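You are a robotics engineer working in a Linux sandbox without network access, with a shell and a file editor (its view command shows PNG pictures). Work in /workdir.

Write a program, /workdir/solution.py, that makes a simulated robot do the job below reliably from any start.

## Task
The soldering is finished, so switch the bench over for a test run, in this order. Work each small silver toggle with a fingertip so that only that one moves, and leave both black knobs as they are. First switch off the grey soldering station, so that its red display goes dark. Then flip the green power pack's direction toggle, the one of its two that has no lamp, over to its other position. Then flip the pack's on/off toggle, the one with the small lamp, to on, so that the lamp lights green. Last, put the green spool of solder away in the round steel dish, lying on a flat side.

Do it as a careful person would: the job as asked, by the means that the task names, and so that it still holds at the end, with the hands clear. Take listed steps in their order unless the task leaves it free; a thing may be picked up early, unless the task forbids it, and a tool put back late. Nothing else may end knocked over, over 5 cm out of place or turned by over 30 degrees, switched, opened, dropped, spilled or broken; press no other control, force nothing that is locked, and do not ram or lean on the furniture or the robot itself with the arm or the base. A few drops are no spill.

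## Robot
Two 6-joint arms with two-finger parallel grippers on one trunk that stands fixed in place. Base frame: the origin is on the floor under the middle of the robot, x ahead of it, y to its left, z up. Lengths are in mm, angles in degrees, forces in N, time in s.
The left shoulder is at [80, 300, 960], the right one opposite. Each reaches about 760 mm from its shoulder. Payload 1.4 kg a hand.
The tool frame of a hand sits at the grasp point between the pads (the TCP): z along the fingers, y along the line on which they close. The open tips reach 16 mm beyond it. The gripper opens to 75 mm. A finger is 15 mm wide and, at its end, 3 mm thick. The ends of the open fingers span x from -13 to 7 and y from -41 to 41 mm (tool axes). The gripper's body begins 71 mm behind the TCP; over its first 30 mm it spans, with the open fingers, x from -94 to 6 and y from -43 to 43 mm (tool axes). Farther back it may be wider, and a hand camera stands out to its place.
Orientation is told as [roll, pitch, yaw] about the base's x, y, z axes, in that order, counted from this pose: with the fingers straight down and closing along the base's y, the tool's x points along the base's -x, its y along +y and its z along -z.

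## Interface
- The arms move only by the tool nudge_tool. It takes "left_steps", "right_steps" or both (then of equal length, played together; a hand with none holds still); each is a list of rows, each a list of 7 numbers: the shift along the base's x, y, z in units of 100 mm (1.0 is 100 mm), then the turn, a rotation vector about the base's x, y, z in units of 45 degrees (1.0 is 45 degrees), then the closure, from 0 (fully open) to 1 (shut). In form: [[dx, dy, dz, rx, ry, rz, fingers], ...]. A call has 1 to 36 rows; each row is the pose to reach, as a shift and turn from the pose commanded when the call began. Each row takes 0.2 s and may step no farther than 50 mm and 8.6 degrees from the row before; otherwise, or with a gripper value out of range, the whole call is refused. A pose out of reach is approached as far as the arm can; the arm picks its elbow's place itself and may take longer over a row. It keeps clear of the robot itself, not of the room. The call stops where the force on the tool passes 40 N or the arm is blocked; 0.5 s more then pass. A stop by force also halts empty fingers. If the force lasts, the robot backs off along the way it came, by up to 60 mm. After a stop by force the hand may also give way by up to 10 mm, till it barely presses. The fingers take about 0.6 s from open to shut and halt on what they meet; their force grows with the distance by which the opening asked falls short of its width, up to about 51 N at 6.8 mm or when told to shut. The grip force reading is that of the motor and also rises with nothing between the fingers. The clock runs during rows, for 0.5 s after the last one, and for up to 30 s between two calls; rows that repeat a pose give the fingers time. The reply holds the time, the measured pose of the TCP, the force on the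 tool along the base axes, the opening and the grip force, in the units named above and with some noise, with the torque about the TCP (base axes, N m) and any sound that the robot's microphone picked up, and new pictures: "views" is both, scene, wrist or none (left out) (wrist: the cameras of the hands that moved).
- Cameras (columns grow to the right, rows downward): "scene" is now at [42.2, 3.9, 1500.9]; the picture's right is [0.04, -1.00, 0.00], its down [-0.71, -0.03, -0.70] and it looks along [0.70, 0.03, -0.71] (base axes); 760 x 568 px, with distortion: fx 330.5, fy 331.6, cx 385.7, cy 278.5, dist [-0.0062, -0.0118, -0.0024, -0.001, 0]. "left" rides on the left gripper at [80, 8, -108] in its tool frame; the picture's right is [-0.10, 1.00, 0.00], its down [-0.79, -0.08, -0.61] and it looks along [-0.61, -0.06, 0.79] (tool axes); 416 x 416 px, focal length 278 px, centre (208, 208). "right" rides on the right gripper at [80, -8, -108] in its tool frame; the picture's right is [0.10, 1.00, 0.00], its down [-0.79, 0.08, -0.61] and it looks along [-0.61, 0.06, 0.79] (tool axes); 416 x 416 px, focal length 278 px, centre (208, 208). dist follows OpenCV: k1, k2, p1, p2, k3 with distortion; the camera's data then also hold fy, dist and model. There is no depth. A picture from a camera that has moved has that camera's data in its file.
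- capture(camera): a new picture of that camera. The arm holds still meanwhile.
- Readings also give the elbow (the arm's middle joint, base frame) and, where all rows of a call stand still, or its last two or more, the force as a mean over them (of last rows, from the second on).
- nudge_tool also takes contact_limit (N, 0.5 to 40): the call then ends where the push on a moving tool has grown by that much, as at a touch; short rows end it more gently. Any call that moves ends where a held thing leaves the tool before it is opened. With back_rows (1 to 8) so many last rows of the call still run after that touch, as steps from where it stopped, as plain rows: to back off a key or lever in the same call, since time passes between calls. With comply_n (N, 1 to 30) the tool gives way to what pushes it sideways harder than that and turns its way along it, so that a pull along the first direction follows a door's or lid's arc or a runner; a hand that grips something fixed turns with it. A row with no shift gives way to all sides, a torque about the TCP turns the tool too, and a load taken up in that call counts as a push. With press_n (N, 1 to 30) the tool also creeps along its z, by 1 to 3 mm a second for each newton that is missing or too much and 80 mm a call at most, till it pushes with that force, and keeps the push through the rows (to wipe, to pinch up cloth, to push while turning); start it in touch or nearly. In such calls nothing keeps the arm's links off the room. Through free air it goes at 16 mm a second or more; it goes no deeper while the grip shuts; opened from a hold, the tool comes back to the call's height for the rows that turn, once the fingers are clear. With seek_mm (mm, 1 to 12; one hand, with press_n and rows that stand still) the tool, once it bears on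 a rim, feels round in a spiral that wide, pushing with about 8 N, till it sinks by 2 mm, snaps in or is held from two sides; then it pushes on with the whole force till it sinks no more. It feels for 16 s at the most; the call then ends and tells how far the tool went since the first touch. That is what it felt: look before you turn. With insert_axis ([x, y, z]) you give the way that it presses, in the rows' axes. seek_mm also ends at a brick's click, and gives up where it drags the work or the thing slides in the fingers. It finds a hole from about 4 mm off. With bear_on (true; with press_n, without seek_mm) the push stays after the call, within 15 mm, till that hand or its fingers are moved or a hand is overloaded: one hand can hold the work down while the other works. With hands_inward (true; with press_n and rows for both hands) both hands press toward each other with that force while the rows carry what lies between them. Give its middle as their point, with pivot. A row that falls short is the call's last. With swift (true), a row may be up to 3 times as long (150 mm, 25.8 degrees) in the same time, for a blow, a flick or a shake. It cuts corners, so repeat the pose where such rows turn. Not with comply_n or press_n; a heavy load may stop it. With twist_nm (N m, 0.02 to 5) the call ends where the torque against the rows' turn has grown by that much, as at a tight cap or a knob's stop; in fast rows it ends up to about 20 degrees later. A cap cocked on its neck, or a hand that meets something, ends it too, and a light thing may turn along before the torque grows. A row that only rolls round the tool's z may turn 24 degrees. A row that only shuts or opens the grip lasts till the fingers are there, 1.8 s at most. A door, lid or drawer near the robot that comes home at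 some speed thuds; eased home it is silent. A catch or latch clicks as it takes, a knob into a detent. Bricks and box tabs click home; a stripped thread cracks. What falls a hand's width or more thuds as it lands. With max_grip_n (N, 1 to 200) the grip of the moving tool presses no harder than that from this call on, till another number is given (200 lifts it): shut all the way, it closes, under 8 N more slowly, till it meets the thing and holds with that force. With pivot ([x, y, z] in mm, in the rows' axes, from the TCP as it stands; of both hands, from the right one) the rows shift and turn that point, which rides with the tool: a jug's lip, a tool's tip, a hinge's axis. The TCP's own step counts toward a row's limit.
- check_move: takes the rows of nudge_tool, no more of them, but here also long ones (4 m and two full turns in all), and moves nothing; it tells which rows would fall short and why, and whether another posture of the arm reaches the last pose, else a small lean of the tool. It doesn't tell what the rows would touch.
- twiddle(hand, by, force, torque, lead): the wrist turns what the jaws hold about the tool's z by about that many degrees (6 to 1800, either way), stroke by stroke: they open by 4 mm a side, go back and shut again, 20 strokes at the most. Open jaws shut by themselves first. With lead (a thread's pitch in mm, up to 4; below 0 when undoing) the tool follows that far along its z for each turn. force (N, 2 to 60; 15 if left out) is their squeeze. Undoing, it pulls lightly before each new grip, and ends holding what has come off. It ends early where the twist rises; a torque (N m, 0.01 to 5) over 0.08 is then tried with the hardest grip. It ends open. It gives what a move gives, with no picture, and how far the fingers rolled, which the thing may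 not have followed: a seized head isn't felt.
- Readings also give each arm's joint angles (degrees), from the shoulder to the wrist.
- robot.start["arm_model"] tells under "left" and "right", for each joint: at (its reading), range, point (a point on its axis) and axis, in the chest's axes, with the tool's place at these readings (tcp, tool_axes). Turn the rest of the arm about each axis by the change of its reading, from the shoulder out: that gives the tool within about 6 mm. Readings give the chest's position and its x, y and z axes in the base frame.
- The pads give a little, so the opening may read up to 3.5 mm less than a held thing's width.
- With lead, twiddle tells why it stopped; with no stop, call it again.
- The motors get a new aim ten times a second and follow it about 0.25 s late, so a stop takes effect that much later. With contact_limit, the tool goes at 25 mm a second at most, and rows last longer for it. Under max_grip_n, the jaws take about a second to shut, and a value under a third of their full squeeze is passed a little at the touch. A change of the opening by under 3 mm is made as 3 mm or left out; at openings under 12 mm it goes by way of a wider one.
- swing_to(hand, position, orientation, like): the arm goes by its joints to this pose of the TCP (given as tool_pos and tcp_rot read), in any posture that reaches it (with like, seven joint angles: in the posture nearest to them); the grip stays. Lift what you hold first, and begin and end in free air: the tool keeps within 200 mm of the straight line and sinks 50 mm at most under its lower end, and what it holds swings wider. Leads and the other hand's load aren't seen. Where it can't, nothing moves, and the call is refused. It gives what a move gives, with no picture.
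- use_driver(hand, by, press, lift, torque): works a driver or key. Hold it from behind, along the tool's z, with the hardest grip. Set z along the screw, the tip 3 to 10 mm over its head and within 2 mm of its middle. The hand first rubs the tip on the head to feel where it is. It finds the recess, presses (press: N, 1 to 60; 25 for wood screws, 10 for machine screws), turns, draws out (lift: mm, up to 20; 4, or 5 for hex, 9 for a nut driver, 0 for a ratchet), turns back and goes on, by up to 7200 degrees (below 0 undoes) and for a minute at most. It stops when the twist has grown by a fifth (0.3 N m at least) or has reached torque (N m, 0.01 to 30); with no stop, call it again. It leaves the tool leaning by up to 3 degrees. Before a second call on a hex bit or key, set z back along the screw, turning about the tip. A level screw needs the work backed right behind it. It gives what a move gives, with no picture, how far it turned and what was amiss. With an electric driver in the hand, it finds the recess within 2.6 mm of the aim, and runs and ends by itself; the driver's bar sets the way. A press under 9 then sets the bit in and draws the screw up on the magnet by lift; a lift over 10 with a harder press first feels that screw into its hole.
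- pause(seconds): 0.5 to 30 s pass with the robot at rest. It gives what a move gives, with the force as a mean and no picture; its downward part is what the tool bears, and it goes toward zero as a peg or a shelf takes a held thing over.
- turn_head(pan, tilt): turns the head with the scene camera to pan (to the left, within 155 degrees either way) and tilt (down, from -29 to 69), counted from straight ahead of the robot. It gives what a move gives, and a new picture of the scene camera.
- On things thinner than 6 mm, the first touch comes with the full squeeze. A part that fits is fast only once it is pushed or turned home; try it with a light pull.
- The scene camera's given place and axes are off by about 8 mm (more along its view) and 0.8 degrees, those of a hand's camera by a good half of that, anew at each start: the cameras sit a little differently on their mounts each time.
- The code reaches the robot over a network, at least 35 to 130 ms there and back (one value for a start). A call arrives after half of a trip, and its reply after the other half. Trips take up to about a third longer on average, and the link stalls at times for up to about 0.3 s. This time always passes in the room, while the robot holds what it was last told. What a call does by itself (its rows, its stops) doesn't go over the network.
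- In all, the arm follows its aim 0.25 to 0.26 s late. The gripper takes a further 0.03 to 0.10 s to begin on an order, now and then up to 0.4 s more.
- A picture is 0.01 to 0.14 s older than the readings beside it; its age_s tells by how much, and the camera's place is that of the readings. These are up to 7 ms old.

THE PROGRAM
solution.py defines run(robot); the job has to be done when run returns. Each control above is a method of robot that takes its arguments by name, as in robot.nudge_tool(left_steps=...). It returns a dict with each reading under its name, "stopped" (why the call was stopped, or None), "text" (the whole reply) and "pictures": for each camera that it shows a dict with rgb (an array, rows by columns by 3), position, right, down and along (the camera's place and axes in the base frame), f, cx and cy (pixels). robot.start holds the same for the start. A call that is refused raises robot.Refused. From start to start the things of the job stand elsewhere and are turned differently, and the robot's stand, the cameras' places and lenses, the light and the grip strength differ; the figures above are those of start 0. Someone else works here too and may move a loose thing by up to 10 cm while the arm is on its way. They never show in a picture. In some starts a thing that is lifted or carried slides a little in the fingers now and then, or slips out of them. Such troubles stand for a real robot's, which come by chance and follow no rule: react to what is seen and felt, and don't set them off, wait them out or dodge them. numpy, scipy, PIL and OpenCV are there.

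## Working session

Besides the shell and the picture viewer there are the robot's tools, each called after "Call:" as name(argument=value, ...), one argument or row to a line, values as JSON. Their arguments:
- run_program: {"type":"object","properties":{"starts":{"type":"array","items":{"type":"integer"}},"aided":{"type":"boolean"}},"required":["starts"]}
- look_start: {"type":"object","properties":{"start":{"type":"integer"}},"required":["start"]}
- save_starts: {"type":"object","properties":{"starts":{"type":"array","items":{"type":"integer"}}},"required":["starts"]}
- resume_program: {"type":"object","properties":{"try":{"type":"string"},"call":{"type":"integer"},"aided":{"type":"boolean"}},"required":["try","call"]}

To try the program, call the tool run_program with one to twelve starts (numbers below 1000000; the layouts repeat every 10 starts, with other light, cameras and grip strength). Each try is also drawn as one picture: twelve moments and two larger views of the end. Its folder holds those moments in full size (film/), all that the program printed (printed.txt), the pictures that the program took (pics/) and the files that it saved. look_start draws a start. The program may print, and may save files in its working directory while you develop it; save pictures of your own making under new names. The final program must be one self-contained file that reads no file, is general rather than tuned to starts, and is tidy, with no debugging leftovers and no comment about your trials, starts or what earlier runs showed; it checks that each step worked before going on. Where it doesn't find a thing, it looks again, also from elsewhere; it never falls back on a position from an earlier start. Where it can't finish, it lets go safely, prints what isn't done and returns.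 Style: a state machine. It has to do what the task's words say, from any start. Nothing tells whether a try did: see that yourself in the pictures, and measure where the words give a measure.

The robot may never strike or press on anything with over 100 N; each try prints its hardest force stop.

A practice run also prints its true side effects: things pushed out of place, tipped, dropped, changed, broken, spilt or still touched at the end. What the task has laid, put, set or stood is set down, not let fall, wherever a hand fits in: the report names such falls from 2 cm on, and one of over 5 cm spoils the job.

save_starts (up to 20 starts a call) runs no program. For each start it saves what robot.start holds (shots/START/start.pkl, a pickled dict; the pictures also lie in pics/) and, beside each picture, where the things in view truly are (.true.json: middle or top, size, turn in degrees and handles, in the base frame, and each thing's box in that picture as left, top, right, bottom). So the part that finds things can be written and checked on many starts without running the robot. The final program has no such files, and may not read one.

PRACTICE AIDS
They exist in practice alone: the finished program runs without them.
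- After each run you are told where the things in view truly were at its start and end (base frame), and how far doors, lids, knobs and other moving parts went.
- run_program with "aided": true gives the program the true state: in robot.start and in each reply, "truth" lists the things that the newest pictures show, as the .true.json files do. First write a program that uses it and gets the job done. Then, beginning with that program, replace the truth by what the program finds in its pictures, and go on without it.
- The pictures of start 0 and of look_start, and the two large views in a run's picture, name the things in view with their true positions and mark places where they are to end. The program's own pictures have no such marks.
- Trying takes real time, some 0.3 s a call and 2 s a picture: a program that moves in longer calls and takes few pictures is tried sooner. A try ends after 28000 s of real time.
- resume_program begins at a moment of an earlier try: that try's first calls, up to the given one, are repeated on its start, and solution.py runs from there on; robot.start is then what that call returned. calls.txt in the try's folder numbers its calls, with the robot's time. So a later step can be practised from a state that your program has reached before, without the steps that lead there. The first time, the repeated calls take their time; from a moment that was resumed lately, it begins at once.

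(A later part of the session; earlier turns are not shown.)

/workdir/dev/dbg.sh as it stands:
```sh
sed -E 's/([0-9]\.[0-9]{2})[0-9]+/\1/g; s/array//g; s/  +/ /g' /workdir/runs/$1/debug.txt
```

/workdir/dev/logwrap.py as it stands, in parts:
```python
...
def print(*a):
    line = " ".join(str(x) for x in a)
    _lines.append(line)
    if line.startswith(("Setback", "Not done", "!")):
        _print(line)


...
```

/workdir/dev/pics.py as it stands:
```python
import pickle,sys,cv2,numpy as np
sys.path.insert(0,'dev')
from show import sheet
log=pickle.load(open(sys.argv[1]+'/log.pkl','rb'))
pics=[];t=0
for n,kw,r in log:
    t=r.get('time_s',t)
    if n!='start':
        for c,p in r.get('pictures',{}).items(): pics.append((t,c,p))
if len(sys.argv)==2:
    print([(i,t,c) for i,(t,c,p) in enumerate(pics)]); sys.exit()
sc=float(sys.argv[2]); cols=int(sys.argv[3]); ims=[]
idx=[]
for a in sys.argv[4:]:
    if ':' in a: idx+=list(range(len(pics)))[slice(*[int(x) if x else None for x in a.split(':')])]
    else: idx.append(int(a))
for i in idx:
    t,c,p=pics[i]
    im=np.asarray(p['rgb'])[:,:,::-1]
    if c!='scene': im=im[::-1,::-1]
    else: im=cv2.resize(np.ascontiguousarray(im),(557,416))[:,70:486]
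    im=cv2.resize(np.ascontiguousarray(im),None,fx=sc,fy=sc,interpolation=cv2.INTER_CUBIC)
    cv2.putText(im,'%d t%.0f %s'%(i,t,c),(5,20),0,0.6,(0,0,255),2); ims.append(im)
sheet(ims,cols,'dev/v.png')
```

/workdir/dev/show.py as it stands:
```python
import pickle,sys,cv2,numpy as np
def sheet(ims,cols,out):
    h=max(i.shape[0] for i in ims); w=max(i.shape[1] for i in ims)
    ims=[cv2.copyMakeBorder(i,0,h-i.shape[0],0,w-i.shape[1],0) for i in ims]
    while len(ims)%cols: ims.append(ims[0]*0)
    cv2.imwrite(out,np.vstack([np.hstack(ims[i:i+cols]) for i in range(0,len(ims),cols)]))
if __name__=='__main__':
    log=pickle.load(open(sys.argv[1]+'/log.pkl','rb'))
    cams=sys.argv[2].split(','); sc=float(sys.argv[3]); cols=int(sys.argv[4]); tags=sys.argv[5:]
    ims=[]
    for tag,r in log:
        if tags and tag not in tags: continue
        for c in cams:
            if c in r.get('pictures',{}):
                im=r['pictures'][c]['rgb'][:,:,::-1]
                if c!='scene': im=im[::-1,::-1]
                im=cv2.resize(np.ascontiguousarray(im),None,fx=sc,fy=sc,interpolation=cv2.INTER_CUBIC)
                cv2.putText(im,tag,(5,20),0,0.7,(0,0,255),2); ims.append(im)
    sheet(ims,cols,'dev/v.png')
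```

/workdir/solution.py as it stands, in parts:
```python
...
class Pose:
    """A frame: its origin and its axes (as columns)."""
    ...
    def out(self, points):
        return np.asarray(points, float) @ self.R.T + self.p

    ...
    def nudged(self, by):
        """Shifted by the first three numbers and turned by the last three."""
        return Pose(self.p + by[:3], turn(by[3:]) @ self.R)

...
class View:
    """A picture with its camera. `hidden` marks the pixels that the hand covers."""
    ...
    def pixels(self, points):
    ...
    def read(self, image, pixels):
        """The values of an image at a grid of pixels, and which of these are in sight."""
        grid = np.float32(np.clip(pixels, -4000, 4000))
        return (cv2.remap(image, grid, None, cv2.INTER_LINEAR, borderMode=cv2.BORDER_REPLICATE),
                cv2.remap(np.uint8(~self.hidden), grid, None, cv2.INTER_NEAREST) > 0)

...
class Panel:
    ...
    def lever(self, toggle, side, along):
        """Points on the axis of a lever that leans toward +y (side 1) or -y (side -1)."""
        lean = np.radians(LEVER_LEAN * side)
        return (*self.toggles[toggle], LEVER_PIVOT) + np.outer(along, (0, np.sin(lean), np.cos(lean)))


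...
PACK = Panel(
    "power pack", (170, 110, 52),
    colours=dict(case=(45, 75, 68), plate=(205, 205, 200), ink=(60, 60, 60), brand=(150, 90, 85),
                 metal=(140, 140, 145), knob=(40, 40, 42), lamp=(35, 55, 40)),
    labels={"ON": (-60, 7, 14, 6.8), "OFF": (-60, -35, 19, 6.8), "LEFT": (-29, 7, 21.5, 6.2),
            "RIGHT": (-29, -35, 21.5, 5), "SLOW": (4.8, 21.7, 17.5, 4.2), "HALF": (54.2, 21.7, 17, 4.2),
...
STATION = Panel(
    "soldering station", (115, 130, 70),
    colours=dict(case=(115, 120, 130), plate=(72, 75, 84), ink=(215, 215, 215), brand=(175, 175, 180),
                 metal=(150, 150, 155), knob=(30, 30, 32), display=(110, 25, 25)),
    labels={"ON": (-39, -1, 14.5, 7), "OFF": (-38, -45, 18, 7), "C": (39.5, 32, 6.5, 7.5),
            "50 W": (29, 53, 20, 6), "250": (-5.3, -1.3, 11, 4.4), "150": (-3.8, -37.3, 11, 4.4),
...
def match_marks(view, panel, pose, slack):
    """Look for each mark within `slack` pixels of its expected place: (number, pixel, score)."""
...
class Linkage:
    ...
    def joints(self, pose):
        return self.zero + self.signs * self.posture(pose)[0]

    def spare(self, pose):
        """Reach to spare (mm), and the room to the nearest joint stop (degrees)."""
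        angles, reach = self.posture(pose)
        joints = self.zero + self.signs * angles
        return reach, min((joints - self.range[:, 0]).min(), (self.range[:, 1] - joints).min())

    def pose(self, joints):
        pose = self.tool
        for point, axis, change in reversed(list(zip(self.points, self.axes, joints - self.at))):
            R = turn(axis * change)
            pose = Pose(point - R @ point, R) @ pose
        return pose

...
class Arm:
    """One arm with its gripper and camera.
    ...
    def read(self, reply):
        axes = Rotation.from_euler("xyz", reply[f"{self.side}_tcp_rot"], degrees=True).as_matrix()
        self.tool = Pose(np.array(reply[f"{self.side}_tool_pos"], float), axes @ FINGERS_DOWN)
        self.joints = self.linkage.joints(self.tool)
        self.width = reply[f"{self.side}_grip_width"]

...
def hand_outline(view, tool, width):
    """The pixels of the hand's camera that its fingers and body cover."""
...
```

View /workdir/dev/v.png

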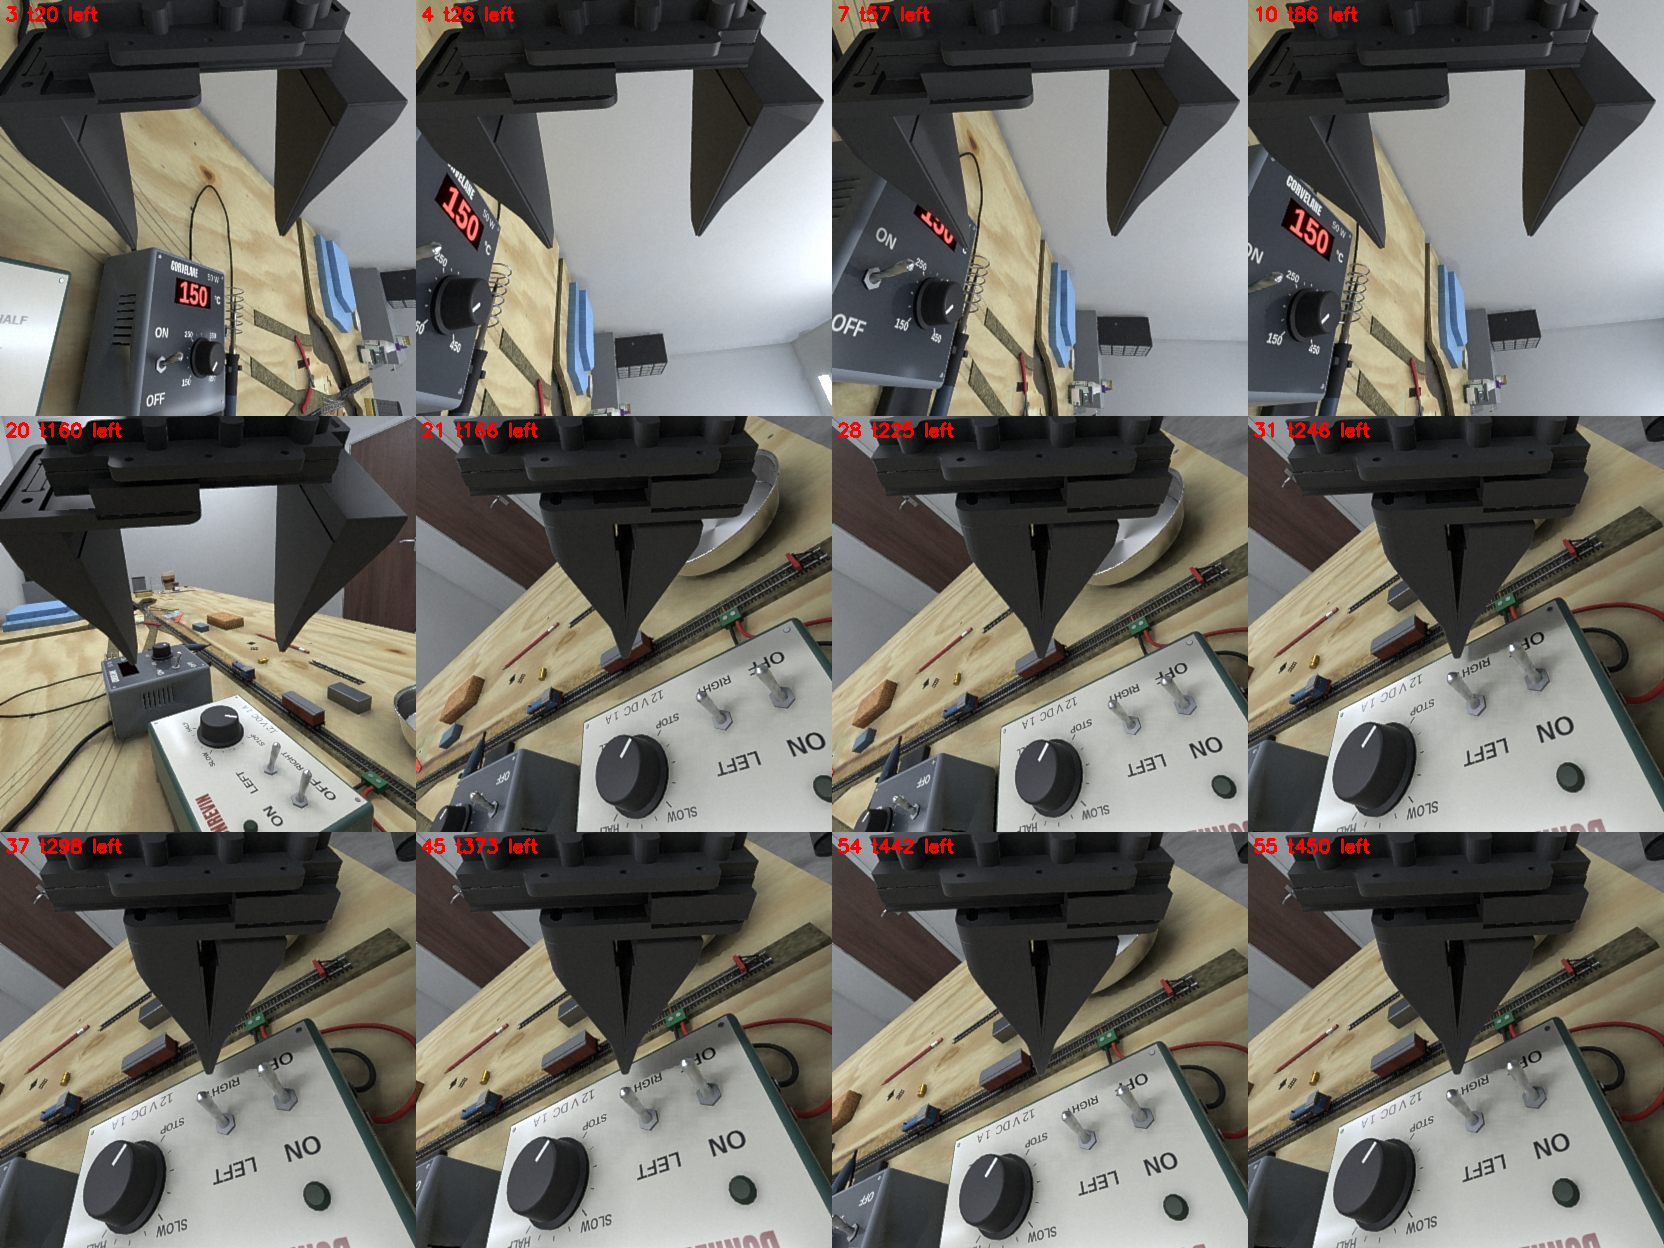

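```bash
cd /workdir && cat > dev/stops.py <<'F'
import pickle,sys,numpy as np
np.set_printoptions(precision=1,suppress=True,linewidth=200)
log=[x for x in pickle.load(open(sys.argv[1]+'/log.pkl','rb')) if x[0]!='note']
side=sys.argv[2]
for i,(n,kw,r) in enumerate(log):
    if r.get('stopped'):
        for j in (i-2,i-1,i):
            n,kw,r=log[j]
            if 'time_s' not in r or f'{side}_tool_pos' not in r: print(j,n); continue
            rows=np.array(kw.get(side+'_steps',[[0]*7]))
            print(j,n,r['time_s'],r[side+'_tool_pos'],r[side+'_tcp_rot'],r[side+'_joint angles'],r[side+'_wrist_force'],len(rows),rows[-1,:3]*100,rows[-1,3:6]*45,rows[-1,6])
        print('   ->',r['stopped']); print(r['text'][:400]); print()
F
python3 dev/stops.py runs/015_start21 left
```

```text
34 pause 85.5 [787.8, 78.3, 1065.5] [-87.2, 3.9, 87.2] [16.7, 67.0, 0.0, 34.3, -8.4, 103.7, 94.6] [-12.3, 3.8, -0.7] 1 [0 0 0] [0 0 0] 0
35 capture
36 nudge_tool 87.9 [797.7, 76.6, 1021.0] [-86.3, 6.4, 86.6] [16.4, 73.3, 0.0, 31.4, -10.9, 102.5, 97.3] [3.3, -0.9, -0.2] 9 [ 10.5   1.7 -25.7] [-3.4  0.  -1.2] 0.0
   -> stopped in row 6 (left hand): the force on the tool passed its limit at 40 N (the readings are from after the stop); the commanded pose is now the measured one
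time_s: 87.9
left_tool_pos: [797.7, 76.6, 1021.0]
left_tcp_rot: [-86.3, 6.4, 86.6]
left_wrist_force: [3.3, -0.9, -0.2]
left_wrist_torque: [0.12, 0.13, 0.05]
left_grip_width: 75.0
left_finger_force: 0.2
left_joint angles: [16.4, 73.3, 0.0, 31.4, -10.9, 102.5, 97.3]
left_elbow: [322.0, 223.1, 1036.2]
right_tool_pos: [336.7, -495.0, 1013.1]
right_tcp_rot: [-0.1, -14.8, -35.6]
right_wrist_force: [-0.3

113 nudge_tool 250.8 [617.9, 32.4, 950.6] [40.5, -10.2, -91.8] [32.4, 54.0, 0.0, 44.3, 41.8, 102.4, -60.2] [-3.5, 2.4, -0.6] 1 [-1.2 -2.5  0. ] [-0.  -0.  -0.3] 1.0
114 nudge_tool 253.7 [617.2, 33.2, 990.4] [44.1, -12.2, -92.5] [32.4, 49.8, 0.0, 45.1, 41.1, 102.4, -60.2] [3.2, -3.1, 0.1] 11 [-1.   0.7 49. ] [-2.5 -4.  -0. ] 1.0
115 nudge_tool 257.7 [567.9, 92.0, 989.2] [0.4, -31.3, -24.1] [22.3, 52.0, 0.0, 29.7, 67.1, 89.5, -1.6] [4.5, -1.5, -4.1] 17 [-35.2  53.3  48.2] [-44.6  20.3  45.4] 0.0
   -> stopped in row 16 (left hand): the force on the tool passed its limit at 40 N (the readings are from after the stop); the commanded pose is now the measured one
time_s: 257.7
left_tool_pos: [567.9, 92.0, 989.2]
left_tcp_rot: [0.4, -31.3, -24.1]
left_wrist_force: [4.5, -1.5, -4.1]
left_wrist_torque: [0.01, 0.06, 0.04]
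left_grip_width: 75.0
left_finger_force: 0.1
left_joint angles: [22.3, 52.0, 0.0, 29.7, 67.1, 89.5, -1.6]
left_elbow: [270.9, 213.9, 1123.1]
right_tool_pos: [338.0, -493.5, 1015.7]
right_tcp_rot: [0.2, -15.4, -35.3]
right_wrist_force: [0.1, 0

138 nudge_tool 303.0 [617.4, 36.3, 947.6] [39.8, -10.2, -91.6] [32.0, 53.7, 0.0, 45.0, 41.9, 102.0, -60.1] [-7.3, 4.6, -1.7] 1 [-1.1 -2.3  0. ] [-0.  -0.  -0.2] 1.0
139 nudge_tool 305.8 [617.2, 37.1, 987.5] [43.4, -12.1, -92.1] [32.0, 49.8, 0.0, 45.3, 41.5, 102.1, -60.1] [7.2, -3.7, 1.3] 11 [-0.8  0.5 49. ] [-2.5 -4.  -0. ] 1.0
140 nudge_tool 309.3 [566.2, 78.9, 992.2] [4.2, -32.1, -29.5] [24.4, 52.1, 0.0, 29.1, 66.5, 91.5, -4.4] [-6.3, 3.6, -7.6] 17 [-40.7  37.8  50.2] [-44.3  19.8  45.4] 0.0
   -> stopped in row 14 (left hand): the force on the tool passed its limit at 40 N (the readings are from after the stop); the commanded pose is now the measured one
time_s: 309.3
left_tool_pos: [566.2, 78.9, 992.2]
left_tcp_rot: [4.2, -32.1, -29.5]
left_wrist_force: [-6.3, 3.6, -7.6]
left_wrist_torque: [0.03, 0.08, -0.03]
left_grip_width: 75.0
left_finger_force: 0.1
left_joint angles: [24.4, 52.1, 0.0, 29.1, 66.5, 91.5, -4.4]
left_elbow: [267.9, 206.0, 1121.9]
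right_tool_pos: [336.5, -492.0, 1013.0]
right_tcp_rot: [-0.2, -14.9, -35.1]
right_wrist_force: [-0.1

203 nudge_tool 455.7 [617.3, 33.6, 948.2] [40.2, -10.3, -91.7] [32.2, 53.7, 0.0, 45.1, 41.4, 102.1, -60.1] [1.0, -2.0, 0.5] 1 [-0.9 -1.8  0. ] [ 0.   0.  -0.2] 1.0
204 nudge_tool 458.5 [617.0, 35.3, 985.7] [43.5, -12.3, -92.3] [32.1, 49.6, 0.0, 46.1, 40.8, 102.1, -60.1] [8.5, -4.8, 2.7] 11 [-0.9  0.6 49. ] [-2.5 -4.  -0. ] 1.0
205 nudge_tool 461.8 [565.2, 67.9, 989.5] [4.9, -32.3, -30.4] [25.7, 53.1, 0.0, 28.1, 66.3, 92.4, -3.9] [-0.4, 0.1, -4.6] 17 [-44.7  27.3  52.4] [-44.3  19.9  45.3] 0.0
   -> stopped in row 14 (left hand): the force on the tool passed its limit at 40 N (the readings are from after the stop); the commanded pose is now the measured one
time_s: 461.8
left_tool_pos: [565.2, 67.9, 989.5]
left_tcp_rot: [4.9, -32.3, -30.4]
left_wrist_force: [-0.4, 0.1, -4.6]
left_wrist_torque: [0.03, 0.09, 0.04]
left_grip_width: 75.0
left_finger_force: 0.1
left_joint angles: [25.7, 53.1, 0.0, 28.1, 66.3, 92.4, -3.9]
left_elbow: [268.0, 199.9, 1118.8]
right_tool_pos: [334.7, -492.8, 1014.7]
right_tcp_rot: [-0.1, -15.1, -35.1]
right_wrist_force: [-0.4,

204 nudge_tool 458.5 [617.0, 35.3, 985.7] [43.5, -12.3, -92.3] [32.1, 49.6, 0.0, 46.1, 40.8, 102.1, -60.1] [8.5, -4.8, 2.7] 11 [-0.9  0.6 49. ] [-2.5 -4.  -0. ] 1.0
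205 nudge_tool 461.8 [565.2, 67.9, 989.5] [4.9, -32.3, -30.4] [25.7, 53.1, 0.0, 28.1, 66.3, 92.4, -3.9] [-0.4, 0.1, -4.6] 17 [-44.7  27.3  52.4] [-44.3  19.9  45.3] 0.0
206 nudge_tool 462.9 [559.1, 73.6, 981.2] [4.4, -29.9, -29.7] [25.4, 53.0, 0.0, 29.4, 67.5, 92.2, -3.8] [6.3, -2.8, 3.1] 17 [-167.2  233.6   26.6] [ 0.2 18.  28.2] 0.0
   -> stopped in row 3 (left hand): the force on the tool passed its limit at 40 N (the readings are from after the stop); the commanded pose is now the measured one
time_s: 462.9
left_tool_pos: [559.1, 73.6, 981.2]
left_tcp_rot: [4.4, -29.9, -29.7]
left_wrist_force: [6.3, -2.8, 3.1]
left_wrist_torque: [-0.04, 0.13, 0.0]
left_grip_width: 75.0
left_finger_force: 0.1
left_joint angles: [25.4, 53.0, 0.0, 29.4, 67.5, 92.2, -3.8]
left_elbow: [268.0, 201.0, 1119.0]
right_tool_pos: [334.5, -493.0, 1014.7]
right_tcp_rot: [-0.1, -15.1, -35.2]
right_wrist_force: [-0.1, 
```

```bash
cd /workdir && sh dev/dbg.sh 015_start23 | cut -c1-160 | grep -v -e '^scene' -e '^search' | awk '/survey_spool/{exit} {print}'
```

```text
STATE survey_panels 0.0
STATE inspect_panel 1.2
mount [-5.1 5. 10.3] [-0. -0.1 0. 0.1] 1
pose [840.7 177.5 943.3] [-0.1 -3.4 0.8]
STATE hover_over_toggle 20.6
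 plan [ 0. 11.4 21.5 -91.8 6.1 12. 12.3 22.8 1. 47.5 0.5] progress [-99.3 -9.8 90. ]
pose [838.5 174.8 941.2] [-0.3 -3.6 0.6]
 plan [ 0. 11.5 22. -91.6 6.1 12.9 13.2 22.9 1. 48.3 0.5] progress [ 2. -21.8 49.7]
pose [838. 176.1 941.2] [-0.3 -3.7 0.8]
 plan [ 0. 11.6 22.2 -91.6 6.1 13.3 13.5 22.8 1. 48.6 0.5] progress [ 0.7 -17.5 23. ]
STATE lower_finger 29.9
pose [836.9 175.8 941.5] [-0.7 -3.9 0.6]
 progress [ 2.1 -17. 1.7]
STATE flip_toggle 42.0
 sweep 13 [ 3. -2.3 0.8] [-0.3, 1.6, 0.7] False
 sweep 18 [2.9 3.9 0.8] [-3.5, 1.8, 0.6] True
 eased [ 2.5 -1.9 -1.9]
STATE inspect_panel 50.9
pose [842.3 179.4 941.4] [ 1.1 -3.4 1.3]
STATE inspect_panel 54.4
pose [649.4 154. 915.1] [-0.5 -3.2 0.8]
lean direction {-1: 16.58, 1: 1.66}
STATE hover_over_toggle 61.5
 plan [ 0. 9.8 57.9 83. 6.2 13.9 24.5 38.6 1. 100.2 0.4] progress [-55.4 29.4 90.8]
pose [642.6 150.1 913. ] [-0.6 -4. 0.9]
 plan [ 0. 10.5 58.8 83.2 6.2 14.6 25.7 38.1 1. 101.5 0.3] progress [ 5.8 -12.9 50.9]
pose [641.3 149.7 912.3] [-1.4 -3.7 0.8]
 plan [ 0. 9.4 59.2 82. 6.2 14.7 26. 37.8 1. 101.2 0.3] progress [ 0.2 -18.2 27.8]
STATE lower_finger 72.3
pose [639.8 150.5 912.7] [-0.7 -3.9 0.8]
 progress [ 3. -18.4 -1.8]
STATE flip_toggle 80.4
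 sweep 13 [ 3.2 -1.5 -1.7] [-4.6, -0.6, -0.4] False
 sweep 18 [ 3.6 12. -0.4] [-1.8, 0.4, -1.2] True
 eased [ 4.2 10.7 -1.3]
STATE inspect_panel 88.8
pose [649.5 155.6 915.4] [-0.6 -3.3 1. ]
lean direction {-1: 1.01, 1: 15.24}
STATE hover_over_toggle 94.2
 plan [ 0. 16.6 55.9 88.8 6.1 24.2 54. 47.4 1. 101.9 0.2] progress [-27.3 25.1 80.6]
pose [641.7 149.8 914.2] [-1.1 -3.9 0.9]
 plan [ 0. 16.5 56.7 88. 6.1 24.5 56.2 47. 1. 102.3 0.2] progress [ 5. -9.3 49.5]
pose [641. 150. 913.5] [-1.5 -3.7 0.8]
 plan [ 0. 15.7 57.1 87.2 6.1 24.5 56.4 46.8 1. 102.2 0.2] progress [ 2. -20.3 32.9]
pose [640.6 151. 913.5] [-1.5 -3.7 0.8]
 plan [ 0. 15.6 57.2 87.2 6.1 24.5 56.6 46.7 1. 102.3 0.2] progress [ -1.7 -20. 24.7]
STATE lower_finger 109.0
pose [639.4 151.4 913.1] [-1.3 -3.9 0.8]
 progress [ 0.1 -20.2 0.3]
STATE flip_toggle 115.0
 sweep 13 [5.3 2.9 2.5] [3.6, -2.8, 1.2] False
 sweep 18 [ 1.9 15.8 1.1] [-2.8, 1.0, -1.7] False
 eased [ 1.8 14.7 1.1]
STATE inspect_panel 123.0
pose [649.5 155.6 915.2] [-0.7 -3.2 1. ]
lean direction {-1: 0.95, 1: 16.54}
STATE hover_over_toggle 128.3
 plan [ 0. 16.3 55.9 88.6 6.1 24.2 54.6 47.7 1. 101.7 0.2] progress [-28.4 29.6 88.3]
pose [641.4 150.4 914.1] [-0.9 -3.8 0.9]
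 plan [ 0. 16.7 56.8 88.3 6.1 24.5 56.3 46.9 1. 102.5 0.2] progress [ 6.4 -8.9 41.8]
pose [640.9 150.1 913.6] [-1.4 -3.7 0.8]
 plan [ 0. 15.8 57.1 87.3 6.1 24.5 56.5 46.8 1. 102.2 0.2] progress [ 0.5 -20.4 29.3]
STATE lower_finger 138.9
pose [639.4 150.7 913.1] [-1.2 -3.9 0.7]
 progress [ 1.4 -20.2 0.6]
STATE flip_toggle 145.1
 sweep 13 [4.1 7.5 3.3] [6.8, -3.8, 2.0] False
 sweep 18 [ 3.4 13.8 1. ] [-2.9, -0.3, -0.7] False
 sweep 23 [ 2.1 18.3 1. ] [-2.7, 0.3, 0.4] False
 eased [ 3.2 16.8 1.7]
STATE inspect_panel 154.3
pose [649.3 155.8 914.9] [-0.7 -3.2 1. ]
lean direction {-1: 1.08, 1: 15.98}
STATE hover_over_toggle 159.6
 plan [ 0. 16.4 55.9 88.7 6.1 24.2 54.6 47.6 1. 101.8 0.2] progress [-28.6 27.9 84.4]
pose [641.3 150.2 914.4] [-1. -3.8 0.9]
 plan [ 0. 16.6 56.8 88.2 6.1 24.5 56.3 46.9 1. 102.5 0.2] progress [ 6.7 -9.2 39.8]
pose [640.6 150.1 913.6] [-1.6 -3.7 0.7]
 plan [ 0. 15.5 57.2 87.1 6.1 24.5 56.6 46.8 1. 102.2 0.2] progress [ 1.2 -19.3 32.5]
STATE lower_finger 170.9
pose [639.4 150.2 913. ] [-1.2 -3.9 0.8]
 progress [ 2.1 -19.3 1.7]
STATE flip_toggle 177.0
 sweep 13 [3.9 1.2 2.7] [-2.9, -0.5, -0.4] False
 sweep 18 [ 2.8 13.9 2.4] [5.0, -1.8, 0.5] False
 sweep 23 [ 2.7 18.5 2. ] [1.4, -0.6, 2.0] False
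 eased [ 1.9 17.6 2.9]
STATE inspect_panel 186.1
pose [649.4 155.5 914.9] [-0.7 -3.2 1. ]
lean direction {-1: 0.93, 1: 16.83}
Setback in inspect_panel: the toggle does not go over
STATE recover 191.4
STATE survey_panels 204.8
STATE inspect_panel 206.1
pose [648.8 152.9 917.1] [-1. -3.3 0.7]
lean direction {-1: 3.95, 1: 18.55}
STATE hover_over_toggle 212.7
 plan [ 0. 16. 55.8 88.3 6.1 24.2 54.6 47.6 1. 101.3 0.2] progress [-67.6 2.2 91.1]
pose [641.7 149.8 914.2] [-1.1 -3.9 0.9]
 plan [ 0. 16.4 56.8 88. 6.1 24.5 56.2 47. 1. 102.3 0.2] progress [ 4.5 -13.4 48.9]
pose [640.9 150.7 913.2] [-1.5 -3.7 0.8]
 plan [ 0. 15.7 57.2 87.2 6.1 24.5 56.5 46.8 1. 102.2 0.2] progress [ 0.5 -20.3 29.1]
STATE lower_finger 223.5
pose [639.3 150.7 913. ] [-1.2 -3.9 0.7]
 progress [ 2.2 -20.4 -0.7]
STATE flip_toggle 229.8
 sweep 13 [ 4.6 -0.3 -1.4] [-0.5, -1.9, -0.1] False
 sweep 18 [ 4.2 14.3 0.8] [-3.0, 1.3, -0.7] True
 eased [ 4.4 13. -0.2]
STATE inspect_panel 237.9
pose [649.1 155.1 915.4] [-1. -3.4 1. ]
lean direction {-1: 1.92, 1: 16.98}
STATE hover_over_toggle 243.2
 plan [ 0. 16. 56. 88.1 6.1 24.2 54.7 47.6 1. 101.4 0.2] progress [-28.2 12.9 87.6]
pose [641.1 150.3 914.4] [-1.2 -3.7 0.8]
 plan [ 0. 16.1 56.9 87.7 6.1 24.5 56.3 46.8 1. 102.3 0.2] progress [ 6.2 -9.7 42.3]
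pose [640.5 150.7 914. ] [-1.8 -3.5 0.7]
 plan [ 0. 15.2 57.3 86.7 6.1 24.5 56.5 46.6 1. 102. 0.2] progress [ 0.6 -20.7 28.3]
STATE lower_finger 253.8
pose [639.3 151.1 913.1] [-1.3 -3.9 0.8]
 progress [ 1.8 -20.7 1.6]
STATE flip_toggle 259.9
 sweep 13 [ 1.7 11. 1.5] [0.8, -1.4, 0.4] False
 sweep 18 [ 1.9 12.3 1.1] [-2.0, -0.2, -0.4] False
 sweep 23 [ 2.7 20.7 1.4] [0.5, -0.3, -0.2] False
 eased [ 2.4 19.9 1.4]
STATE inspect_panel 268.9
pose [649.5 155.1 915.4] [-0.8 -3.4 1. ]
lean direction {-1: 1.38, 1: 15.88}
STATE hover_over_toggle 274.3
 plan [ 0. 16.4 55.8 88.6 6.1 24.2 54.5 47.7 1. 101.5 0.2] progress [-28.2 16.2 87.8]
pose [641. 150.4 914.6] [-1.3 -3.7 0.8]
 plan [ 0. 16. 57. 87.6 6.1 24.5 56.3 46.8 1. 102.2 0.2] progress [ 5.5 -10.4 41.1]
pose [640.5 150.4 913.8] [-1.6 -3.5 0.8]
 plan [ 0. 15.5 57.2 87. 6.1 24.5 56.5 46.7 1. 102.2 0.2] progress [ 1.8 -18.7 31.2]
STATE lower_finger 284.9
pose [639.4 151. 913. ] [-1.3 -3.9 0.7]
 progress [ 2.4 -19.2 1.7]
STATE flip_toggle 291.0
 sweep 13 [ 2.4 10.9 1.5] [-5.9, 2.6, -1.4] False
 sweep 18 [ 2.3 15.3 1.7] [-0.8, -0.1, -0.2] False
 eased [ 2.6 12.4 2.2]
STATE inspect_panel 298.9
pose [649.2 155.1 915.5] [-0.9 -3.3 1. ]
lean direction {-1: 1.52, 1: 17.25}
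Setback in inspect_panel: the toggle does not go over
STATE recover 304.2
STATE survey_panels 314.8
STATE inspect_panel 316.4
pose [649.4 153.9 916.6] [-0.8 -3.4 0.8]
lean direction {-1: 1.42, 1: 19.76}
```

```bash
cd /workdir && cat > dev/t_force.py <<'F'
import sys,glob,pickle,numpy as np
sys.path.insert(0,'.')
from solution import *
import builtins
class R: pass
rows=[]
for run in sorted(glob.glob('runs/01[0-5]_*')):
    try: log=pickle.load(open(run+'/log.pkl','rb'))
    except Exception: continue
    r=R(); r.start=log[0][2]
    arms={s:Arm(r,s) for s in ('left','right')}
    for n,kw,rep in log[1:]:
        if 'left_tool_pos' not in rep: continue
        for s,a in arms.items():
            before=a.linkage.spare(a.tool)[0]
            a.read(rep)
            if n=='nudge_tool' and s+'_steps' in kw:
                rows.append((before,a.linkage.spare(a.tool)[0],np.linalg.norm(rep[s+'_wrist_force']),bool(rep['stopped']),rep[s+'_joint angles'][3]))
                if rep['stopped']: builtins.print(run,s,np.array(rows[-1]),rep['stopped'][:70])
rows=np.array(rows)
for lo,hi in zip((0,2,3,4,5,7,10,15,25,50),(2,3,4,5,7,10,15,25,50,500)):
    m=(rows[:,1]>=lo)&(rows[:,1]<hi)
    if m.any(): builtins.print(lo,hi,m.sum(),'F',np.percentile(rows[m,2],[50,90,100]),'stops',rows[m,3].sum(),'J',rows[m,4].mean())
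F
python3 dev/t_force.py; cat dev/t_look.py
```

```text
runs/012_start2 right [62.8 95.1  1.5  1.  84.4] stopped in row 6 (right hand): the held thing left the tool; the comma
runs/015_start21 left [ 8.2  6.   3.4  1.  31.4] stopped in row 6 (left hand): the force on the tool passed its limit a
runs/015_start21 left [19.3  5.1  6.3  1.  29.7] stopped in row 16 (left hand): the force on the tool passed its limit 
runs/015_start21 left [19.4  4.9 10.5  1.  29.1] stopped in row 14 (left hand): the force on the tool passed its limit 
runs/015_start21 left [20.3  4.2  4.6  1.  28.1] stopped in row 14 (left hand): the force on the tool passed its limit 
runs/015_start21 left [ 4.2  4.9  7.6  1.  29.4] stopped in row 3 (left hand): the force on the tool passed its limit a
0 2 6 F [5.3 8.9 9.6] stops 0.0 J 20.95
2 3 1 F [3.6 3.6 3.6] stops 0.0 J 23.9
3 4 10 F [ 6.8 10.4 11. ] stops 0.0 J 26.869999999999997
4 5 7 F [ 4.6 11.5 12.9] stops 3.0 J 29.057142857142853
5 7 26 F [ 5.8  9.3 15.4] stops 2.0 J 30.830769230769228
7 10 4 F [ 9.4 13.7 15.3] stops 0.0 J 33.925
10 15 36 F [ 5.  10.1 13.1] stops 0.0 J 39.54999999999999
15 25 197 F [ 5.7 11.7 16.8] stops 0.0 J 45.0507614213198
25 50 149 F [ 4.3  8.6 13.1] stops 0.0 J 56.651006711409394
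50 500 432 F [ 2.9  6.8 11.6] stops 1.0 J 80.54375
import pickle,sys,glob
sys.path.insert(0,'dev'); from show import sheet
exec(''.join(open(f).read() for f in sorted(glob.glob('src/[a-f]_*.py'))))
np.set_printoptions(precision=1,suppress=True,linewidth=200)
log=pickle.load(open(sys.argv[1]+'/log.pkl','rb')); st=log[0][2]
class R: start=st
arm=Arm(R,'left'); m0=arm.mount; ims=[]
for n,kw,r in log[1:]:
    if 'left_tool_pos' in r: arm.read(r); t=r['time_s']; last=r
    if n=='capture' and 'left' in r['pictures']:
        pic=r['pictures']['left']; v=View(pic); w=arm.tool@m0
        print(t,'cam',v.pose.p,'diff',v.pose.p-w.p,turn_between(w.R,v.pose.R),np.array(last['left_joint angles']))
    if n=='note':
        a=r['note']
        if a[0]=='mount' and a[1]=='left': arm.mount=Pose(a[2],a[3])
        if a[0]=='pose':
            P=PACK if a[1]==PACK.name else STATION; pose=Pose(a[2],a[3]); print('     pose',pose.p,turn_between(np.eye(3),pose.R))
            v=View(pic,arm.tool@arm.mount); im=cv2.resize(np.uint8(v.rgb[:,:,::-1]),None,fx=1,fy=1)
            for u in v.pixels(pose.out([(m[0],m[1],0) for m in P.marks])): cv2.circle(im,np.int32(u*16),32,(0,0,255),-1,shift=4)
            for tg in P.toggles:
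                for sd in (-1,1): cv2.polylines(im,[np.int32(16*v.pixels(pose.out(P.lever(tg,sd,[0,19.5]))))],False,(0,255,0),1,shift=4)
            im=im[::-1,::-1].copy(); cv2.putText(im,'t%.0f'%t,(5,20),0,.6,(0,0,255),2); ims.append(im)
idx=[int(a) for a in sys.argv[2:]] or range(len(ims))
sheet([ims[i] for i in idx],4,'dev/v.png')
```

```bash
cd /workdir && cat > dev/t_stop.py <<'F'
import sys,glob,pickle,numpy as np
sys.path.insert(0,'.')
from solution import *
from builtins import print
class R: pass
log=[x for x in pickle.load(open(sys.argv[1]+'/log.pkl','rb')) if x[0]!='note']
r=R(); r.start=log[0][2]; a=Arm(r,'left')
print(a.linkage.range, a.linkage.links)
for i,(n,kw,rep) in enumerate(log[1:],1):
    if 'left_tool_pos' not in rep: continue
    t0=a.tool; j0=a.joints; a.read(rep)
    if n=='nudge_tool' and 'left_steps' in kw and (rep['stopped'] or a.linkage.spare(a.tool)[0]<8):
        row=np.array(kw['left_steps'][-1]); g=t0.nudged(np.r_[row[:3]*100,row[3:6]*45])
        print(i,rep['time_s'],len(kw['left_steps']),'from',j0,'goal',a.linkage.joints(g),'got',a.joints,'spare',np.array(a.linkage.spare(g)),(rep['stopped'] or '')[:20], rep['left_wrist_force'])
F
python3 dev/t_stop.py runs/015_start21; sed -n 30,40p runs/015_start21/calls.txt | cut -c1-200
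```

```text
[[-148.  173.]
 [ -88.  118.]
 [   2.  175.]
 [ -88.   88.]
 [   2.  178.]
 [-118.  118.]] [264.  252.2  74.1]
23 56.1 11 from [ 11.8  43.2  61.4  12.8  86.3 103. ] goal [ 16.1  69.5  31.4  -7.3 102.5 102.1] got [ 16.2  69.   30.6  -9.2 102.6 102. ] spare [ 6.1 15.9]  [-14.9, 3.9, -0.4]
36 87.9 9 from [ 16.7  67.   34.2  -8.4 103.7  94.6] goal [ 15.9  73.1  28.8  -9.3 101.5  97.8] got [ 16.4  73.4  31.3 -10.9 102.5  97.2] spare [ 4.4 20.2] stopped in row 6 (le [3.3, -0.9, -0.2]
44 114.1 11 from [  9.8  45.2  60.2  11.9  85.1 102. ] goal [ 17.   68.4  34.2 -10.7 105.7  97. ] got [ 17.   68.9  32.9 -10.2 105.6  97.2] spare [ 8.2 21. ]  [-14.6, 4.4, -0.8]
68 151.3 13 from [ 19.6  65.1  50.4 -32.  109.8  90.7] goal [ 11.1  57.5  32.   27.6  85.5 102.7] got [ 11.2  56.5  31.6  27.8  85.7 103. ] spare [ 6.5 15.3]  [-12.6, 2.8, -4.5]
71 158.8 24 from [ 11.2  56.4  31.6  27.7  85.7 102.9] goal [22.2 49.3 24.4 62.4 90.  -0. ] got [22.  47.2 29.3 59.  90.6  0.3] spare [ 2.2 22.4]  [-1.4, 0.8, -1.7]
115 257.7 17 from [ 32.4  49.7  45.2  41.  102.4 -60.2] goal [22.1 50.  25.1 65.  89.1 -1.1] got [22.2 51.9 29.8 66.9 89.4 -1.6] spare [ 2.5 23. ] stopped in row 16 (l [4.5, -1.5, -4.1]
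140 309.3 17 from [ 32.   49.8  45.3  41.5 102.1 -60.1] goal [23.5 50.  25.1 65.1 90.   0. ] got [24.4 51.9 29.6 66.2 91.5 -4.3] spare [ 2.5 22.9] stopped in row 14 (l [-6.3, 3.6, -7.6]
205 461.8 17 from [ 32.1  49.6  46.   40.8 102.  -60.1] goal [25.  50.3 24.6 65.1 90.9  1.1] got [25.7 52.9 28.4 66.1 92.4 -4. ] spare [ 2.3 22.6] stopped in row 14 (l [-0.4, 0.1, -4.6]
206 462.9 17 from [25.7 52.9 28.4 66.1 92.4 -4. ] goal [-0.3 10.8 83.8 70.4 89.9 -0.2] got [25.4 52.9 29.6 67.4 92.2 -3.8] spare [93.4 17.6] stopped in row 3 (le [6.3, -2.8, 3.1]
30 79.3 s nudge_tool
31 80.5 s pause
32 80.6 s capture
33 84.4 s nudge_tool
34 85.5 s pause
35 85.6 s capture
36 87.9 s nudge_tool
37 93.9 s nudge_tool
38 97.3 s nudge_tool
39 100.5 s nudge_tool
40 101.9 s turn_head
```

View /workdir/runs/015_start21/film.png

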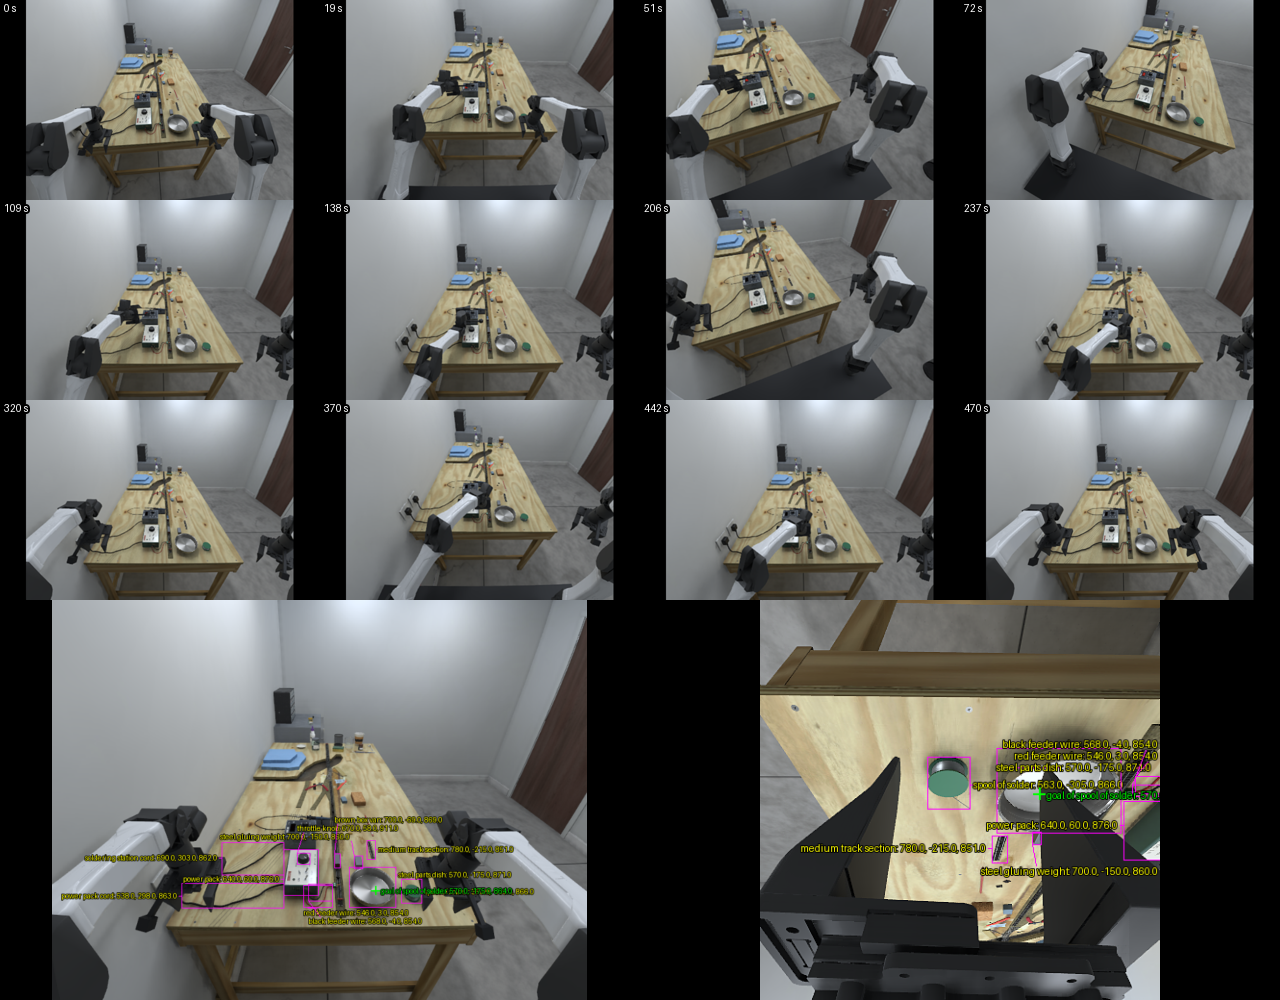

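```bash
cd /workdir && cat > dev/t_over.py <<'F'
import pickle,sys,glob
sys.path.insert(0,'dev'); sys.path.insert(0,'.')
from show import sheet
from solution import *
from builtins import print
log=pickle.load(open(sys.argv[1]+'/log.pkl','rb')); st=log[0][2]
class R: start=st
arm=Arm(R,'left'); ims=[]; k=-1; sc=float(sys.argv[2]); cols=int(sys.argv[3]); want=[int(a) for a in sys.argv[4:]]
for n,kw,r in log[1:]:
    if 'left_tool_pos' in r: arm.read(r); t=r['time_s']
    for c,p in r.get('pictures',{}).items(): k+=1; pic=p
    if n=='note':
        a=r['note']
        if a[0]=='mount' and a[1]=='left': arm.mount=Pose(a[2],a[3])
        if a[0]=='pose' and k in want:
            P=PACK if a[1]==PACK.name else STATION; pose=Pose(a[2],a[3])
            v=View(pic,arm.tool@arm.mount); v.hidden=hand_outline(v,arm.tool,arm.width)
            im=cv2.resize(np.uint8(v.rgb[:,:,::-1]),None,fx=sc,fy=sc,interpolation=cv2.INTER_CUBIC)
            px=lambda pts:np.int32(16*((v.pixels(pts)+.5)*sc-.5))
            for m in match_marks(v,P,pose,3): cv2.circle(im,np.int32(16*((m[1]+.5)*sc-.5)),80,(255,0,0),1,shift=4)
            for u in px(pose.out([(m[0],m[1],0) for m in P.marks])): cv2.circle(im,u,24,(0,0,255),-1,shift=4)
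            cv2.polylines(im,[px(pose.out([(*(P.half-4)*s,0) for s in ((1,1),(1,-1),(-1,-1),(-1,1))]))],True,(0,255,255),1,shift=4)
            for tg in P.toggles:
                for sd in (-1,1): cv2.polylines(im,[px(pose.out(P.lever(tg,sd,[0,19.5])))],False,(0,255,0),1,shift=4)
            w=arm.width if arm.width>5 else 0
            for s in (-1,1):
                cv2.polylines(im,[px(arm.tool.out([(6,s*(w/2+7.5),-4),(6,s*(w/2+1.5),16),(6,s*w/2,16),(6,s*w/2,-4)]))],False,(255,0,255),1,shift=4)
            im=im[::-1,::-1].copy(); cv2.putText(im,'%d t%.0f'%(k,t),(5,20),0,.6,(0,0,255),2); ims.append(im)
sheet(ims,cols,'dev/v.png')
F
python3 dev/t_over.py runs/015_start21 1.3 3 13 14 15 16 17 18
```

```text
(no output)
```

View /workdir/dev/v.png

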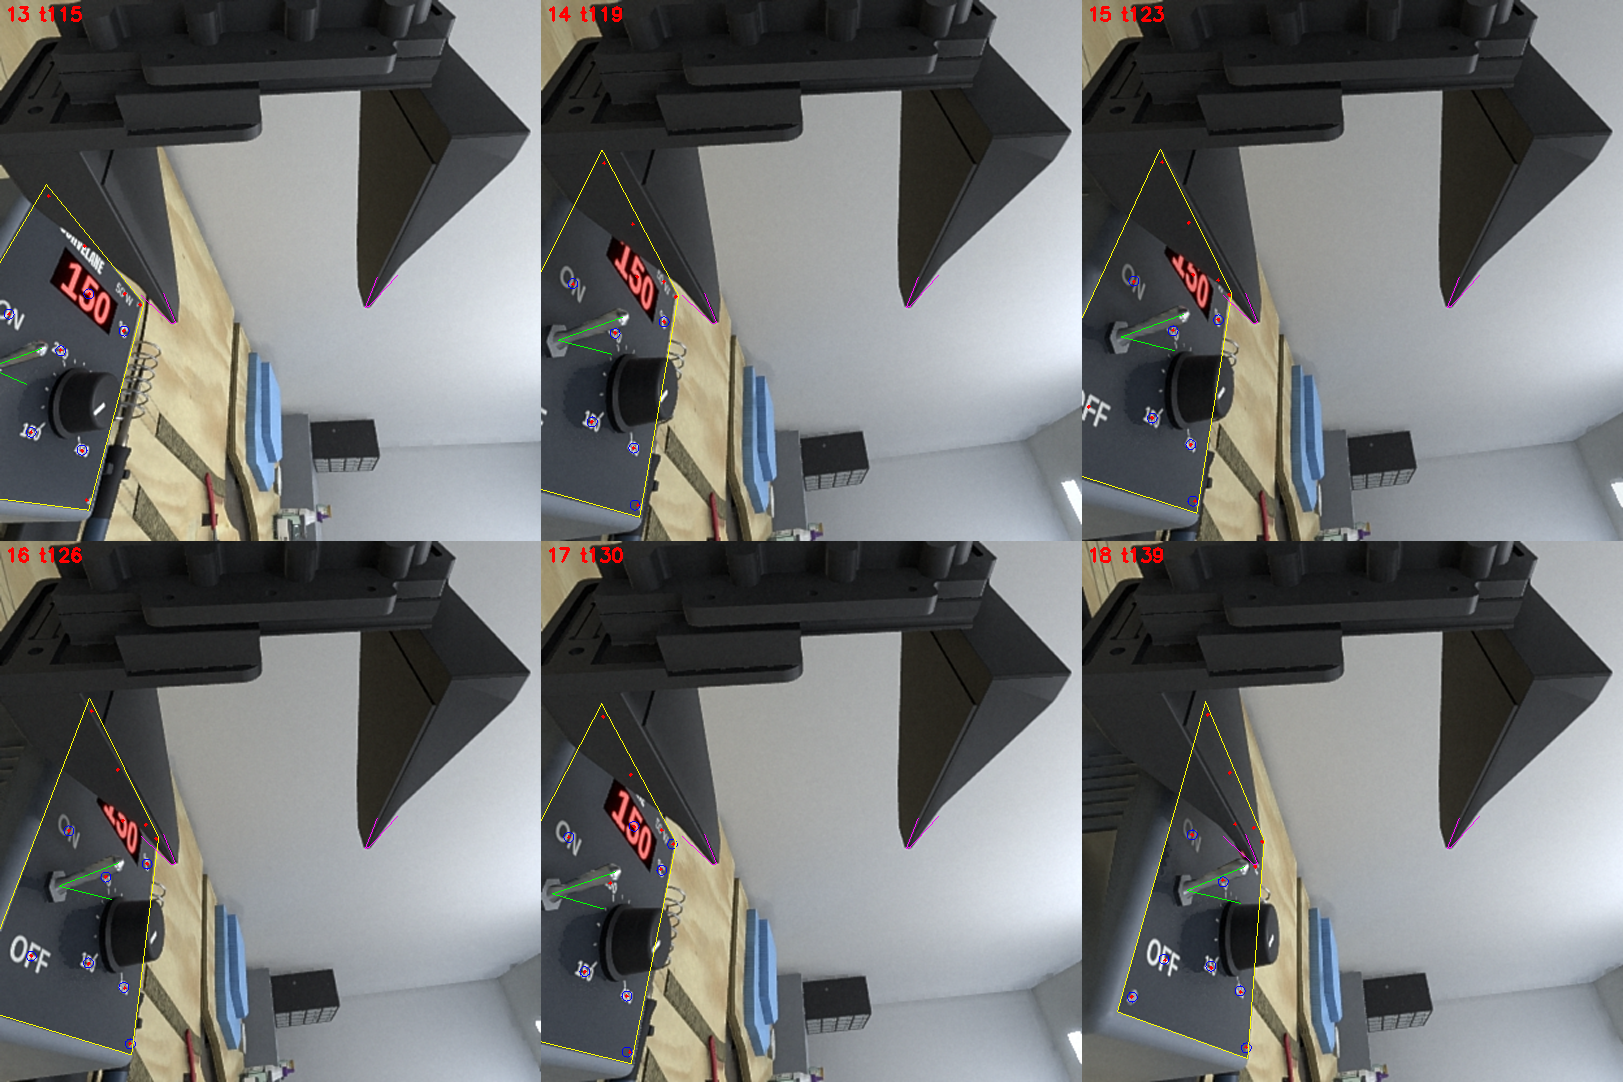

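```bash
cd /workdir && python3 dev/pics.py runs/015_start23 | cut -c1-700; python3 dev/t_over.py runs/015_start21 2.6 2 31 55 && cp dev/v.png dev/v1.png
```

```text
[(0, 1.2, 'scene'), (1, 10.7, 'left'), (2, 14.1, 'left'), (3, 20.6, 'left'), (4, 25.7, 'left'), (5, 29.9, 'left'), (6, 42.0, 'left'), (7, 54.4, 'left'), (8, 61.5, 'left'), (9, 68.2, 'left'), (10, 72.3, 'left'), (11, 80.4, 'left'), (12, 94.2, 'left'), (13, 100.6, 'left'), (14, 105.3, 'left'), (15, 109.0, 'left'), (16, 115.0, 'left'), (17, 128.3, 'left'), (18, 134.9, 'left'), (19, 138.9, 'left'), (20, 145.1, 'left'), (21, 159.6, 'left'), (22, 166.4, 'left'), (23, 170.9, 'left'), (24, 177.0, 'left'), (25, 191.4, 'left'), (26, 206.1, 'scene'), (27, 212.7, 'left'), (28, 219.3, 'left'), (29, 223.5, 'left'), (30, 229.8, 'left'), (31, 243.2, 'left'), (32, 249.9, 'left'), (33, 253.8, 'left'), (34, 25
```

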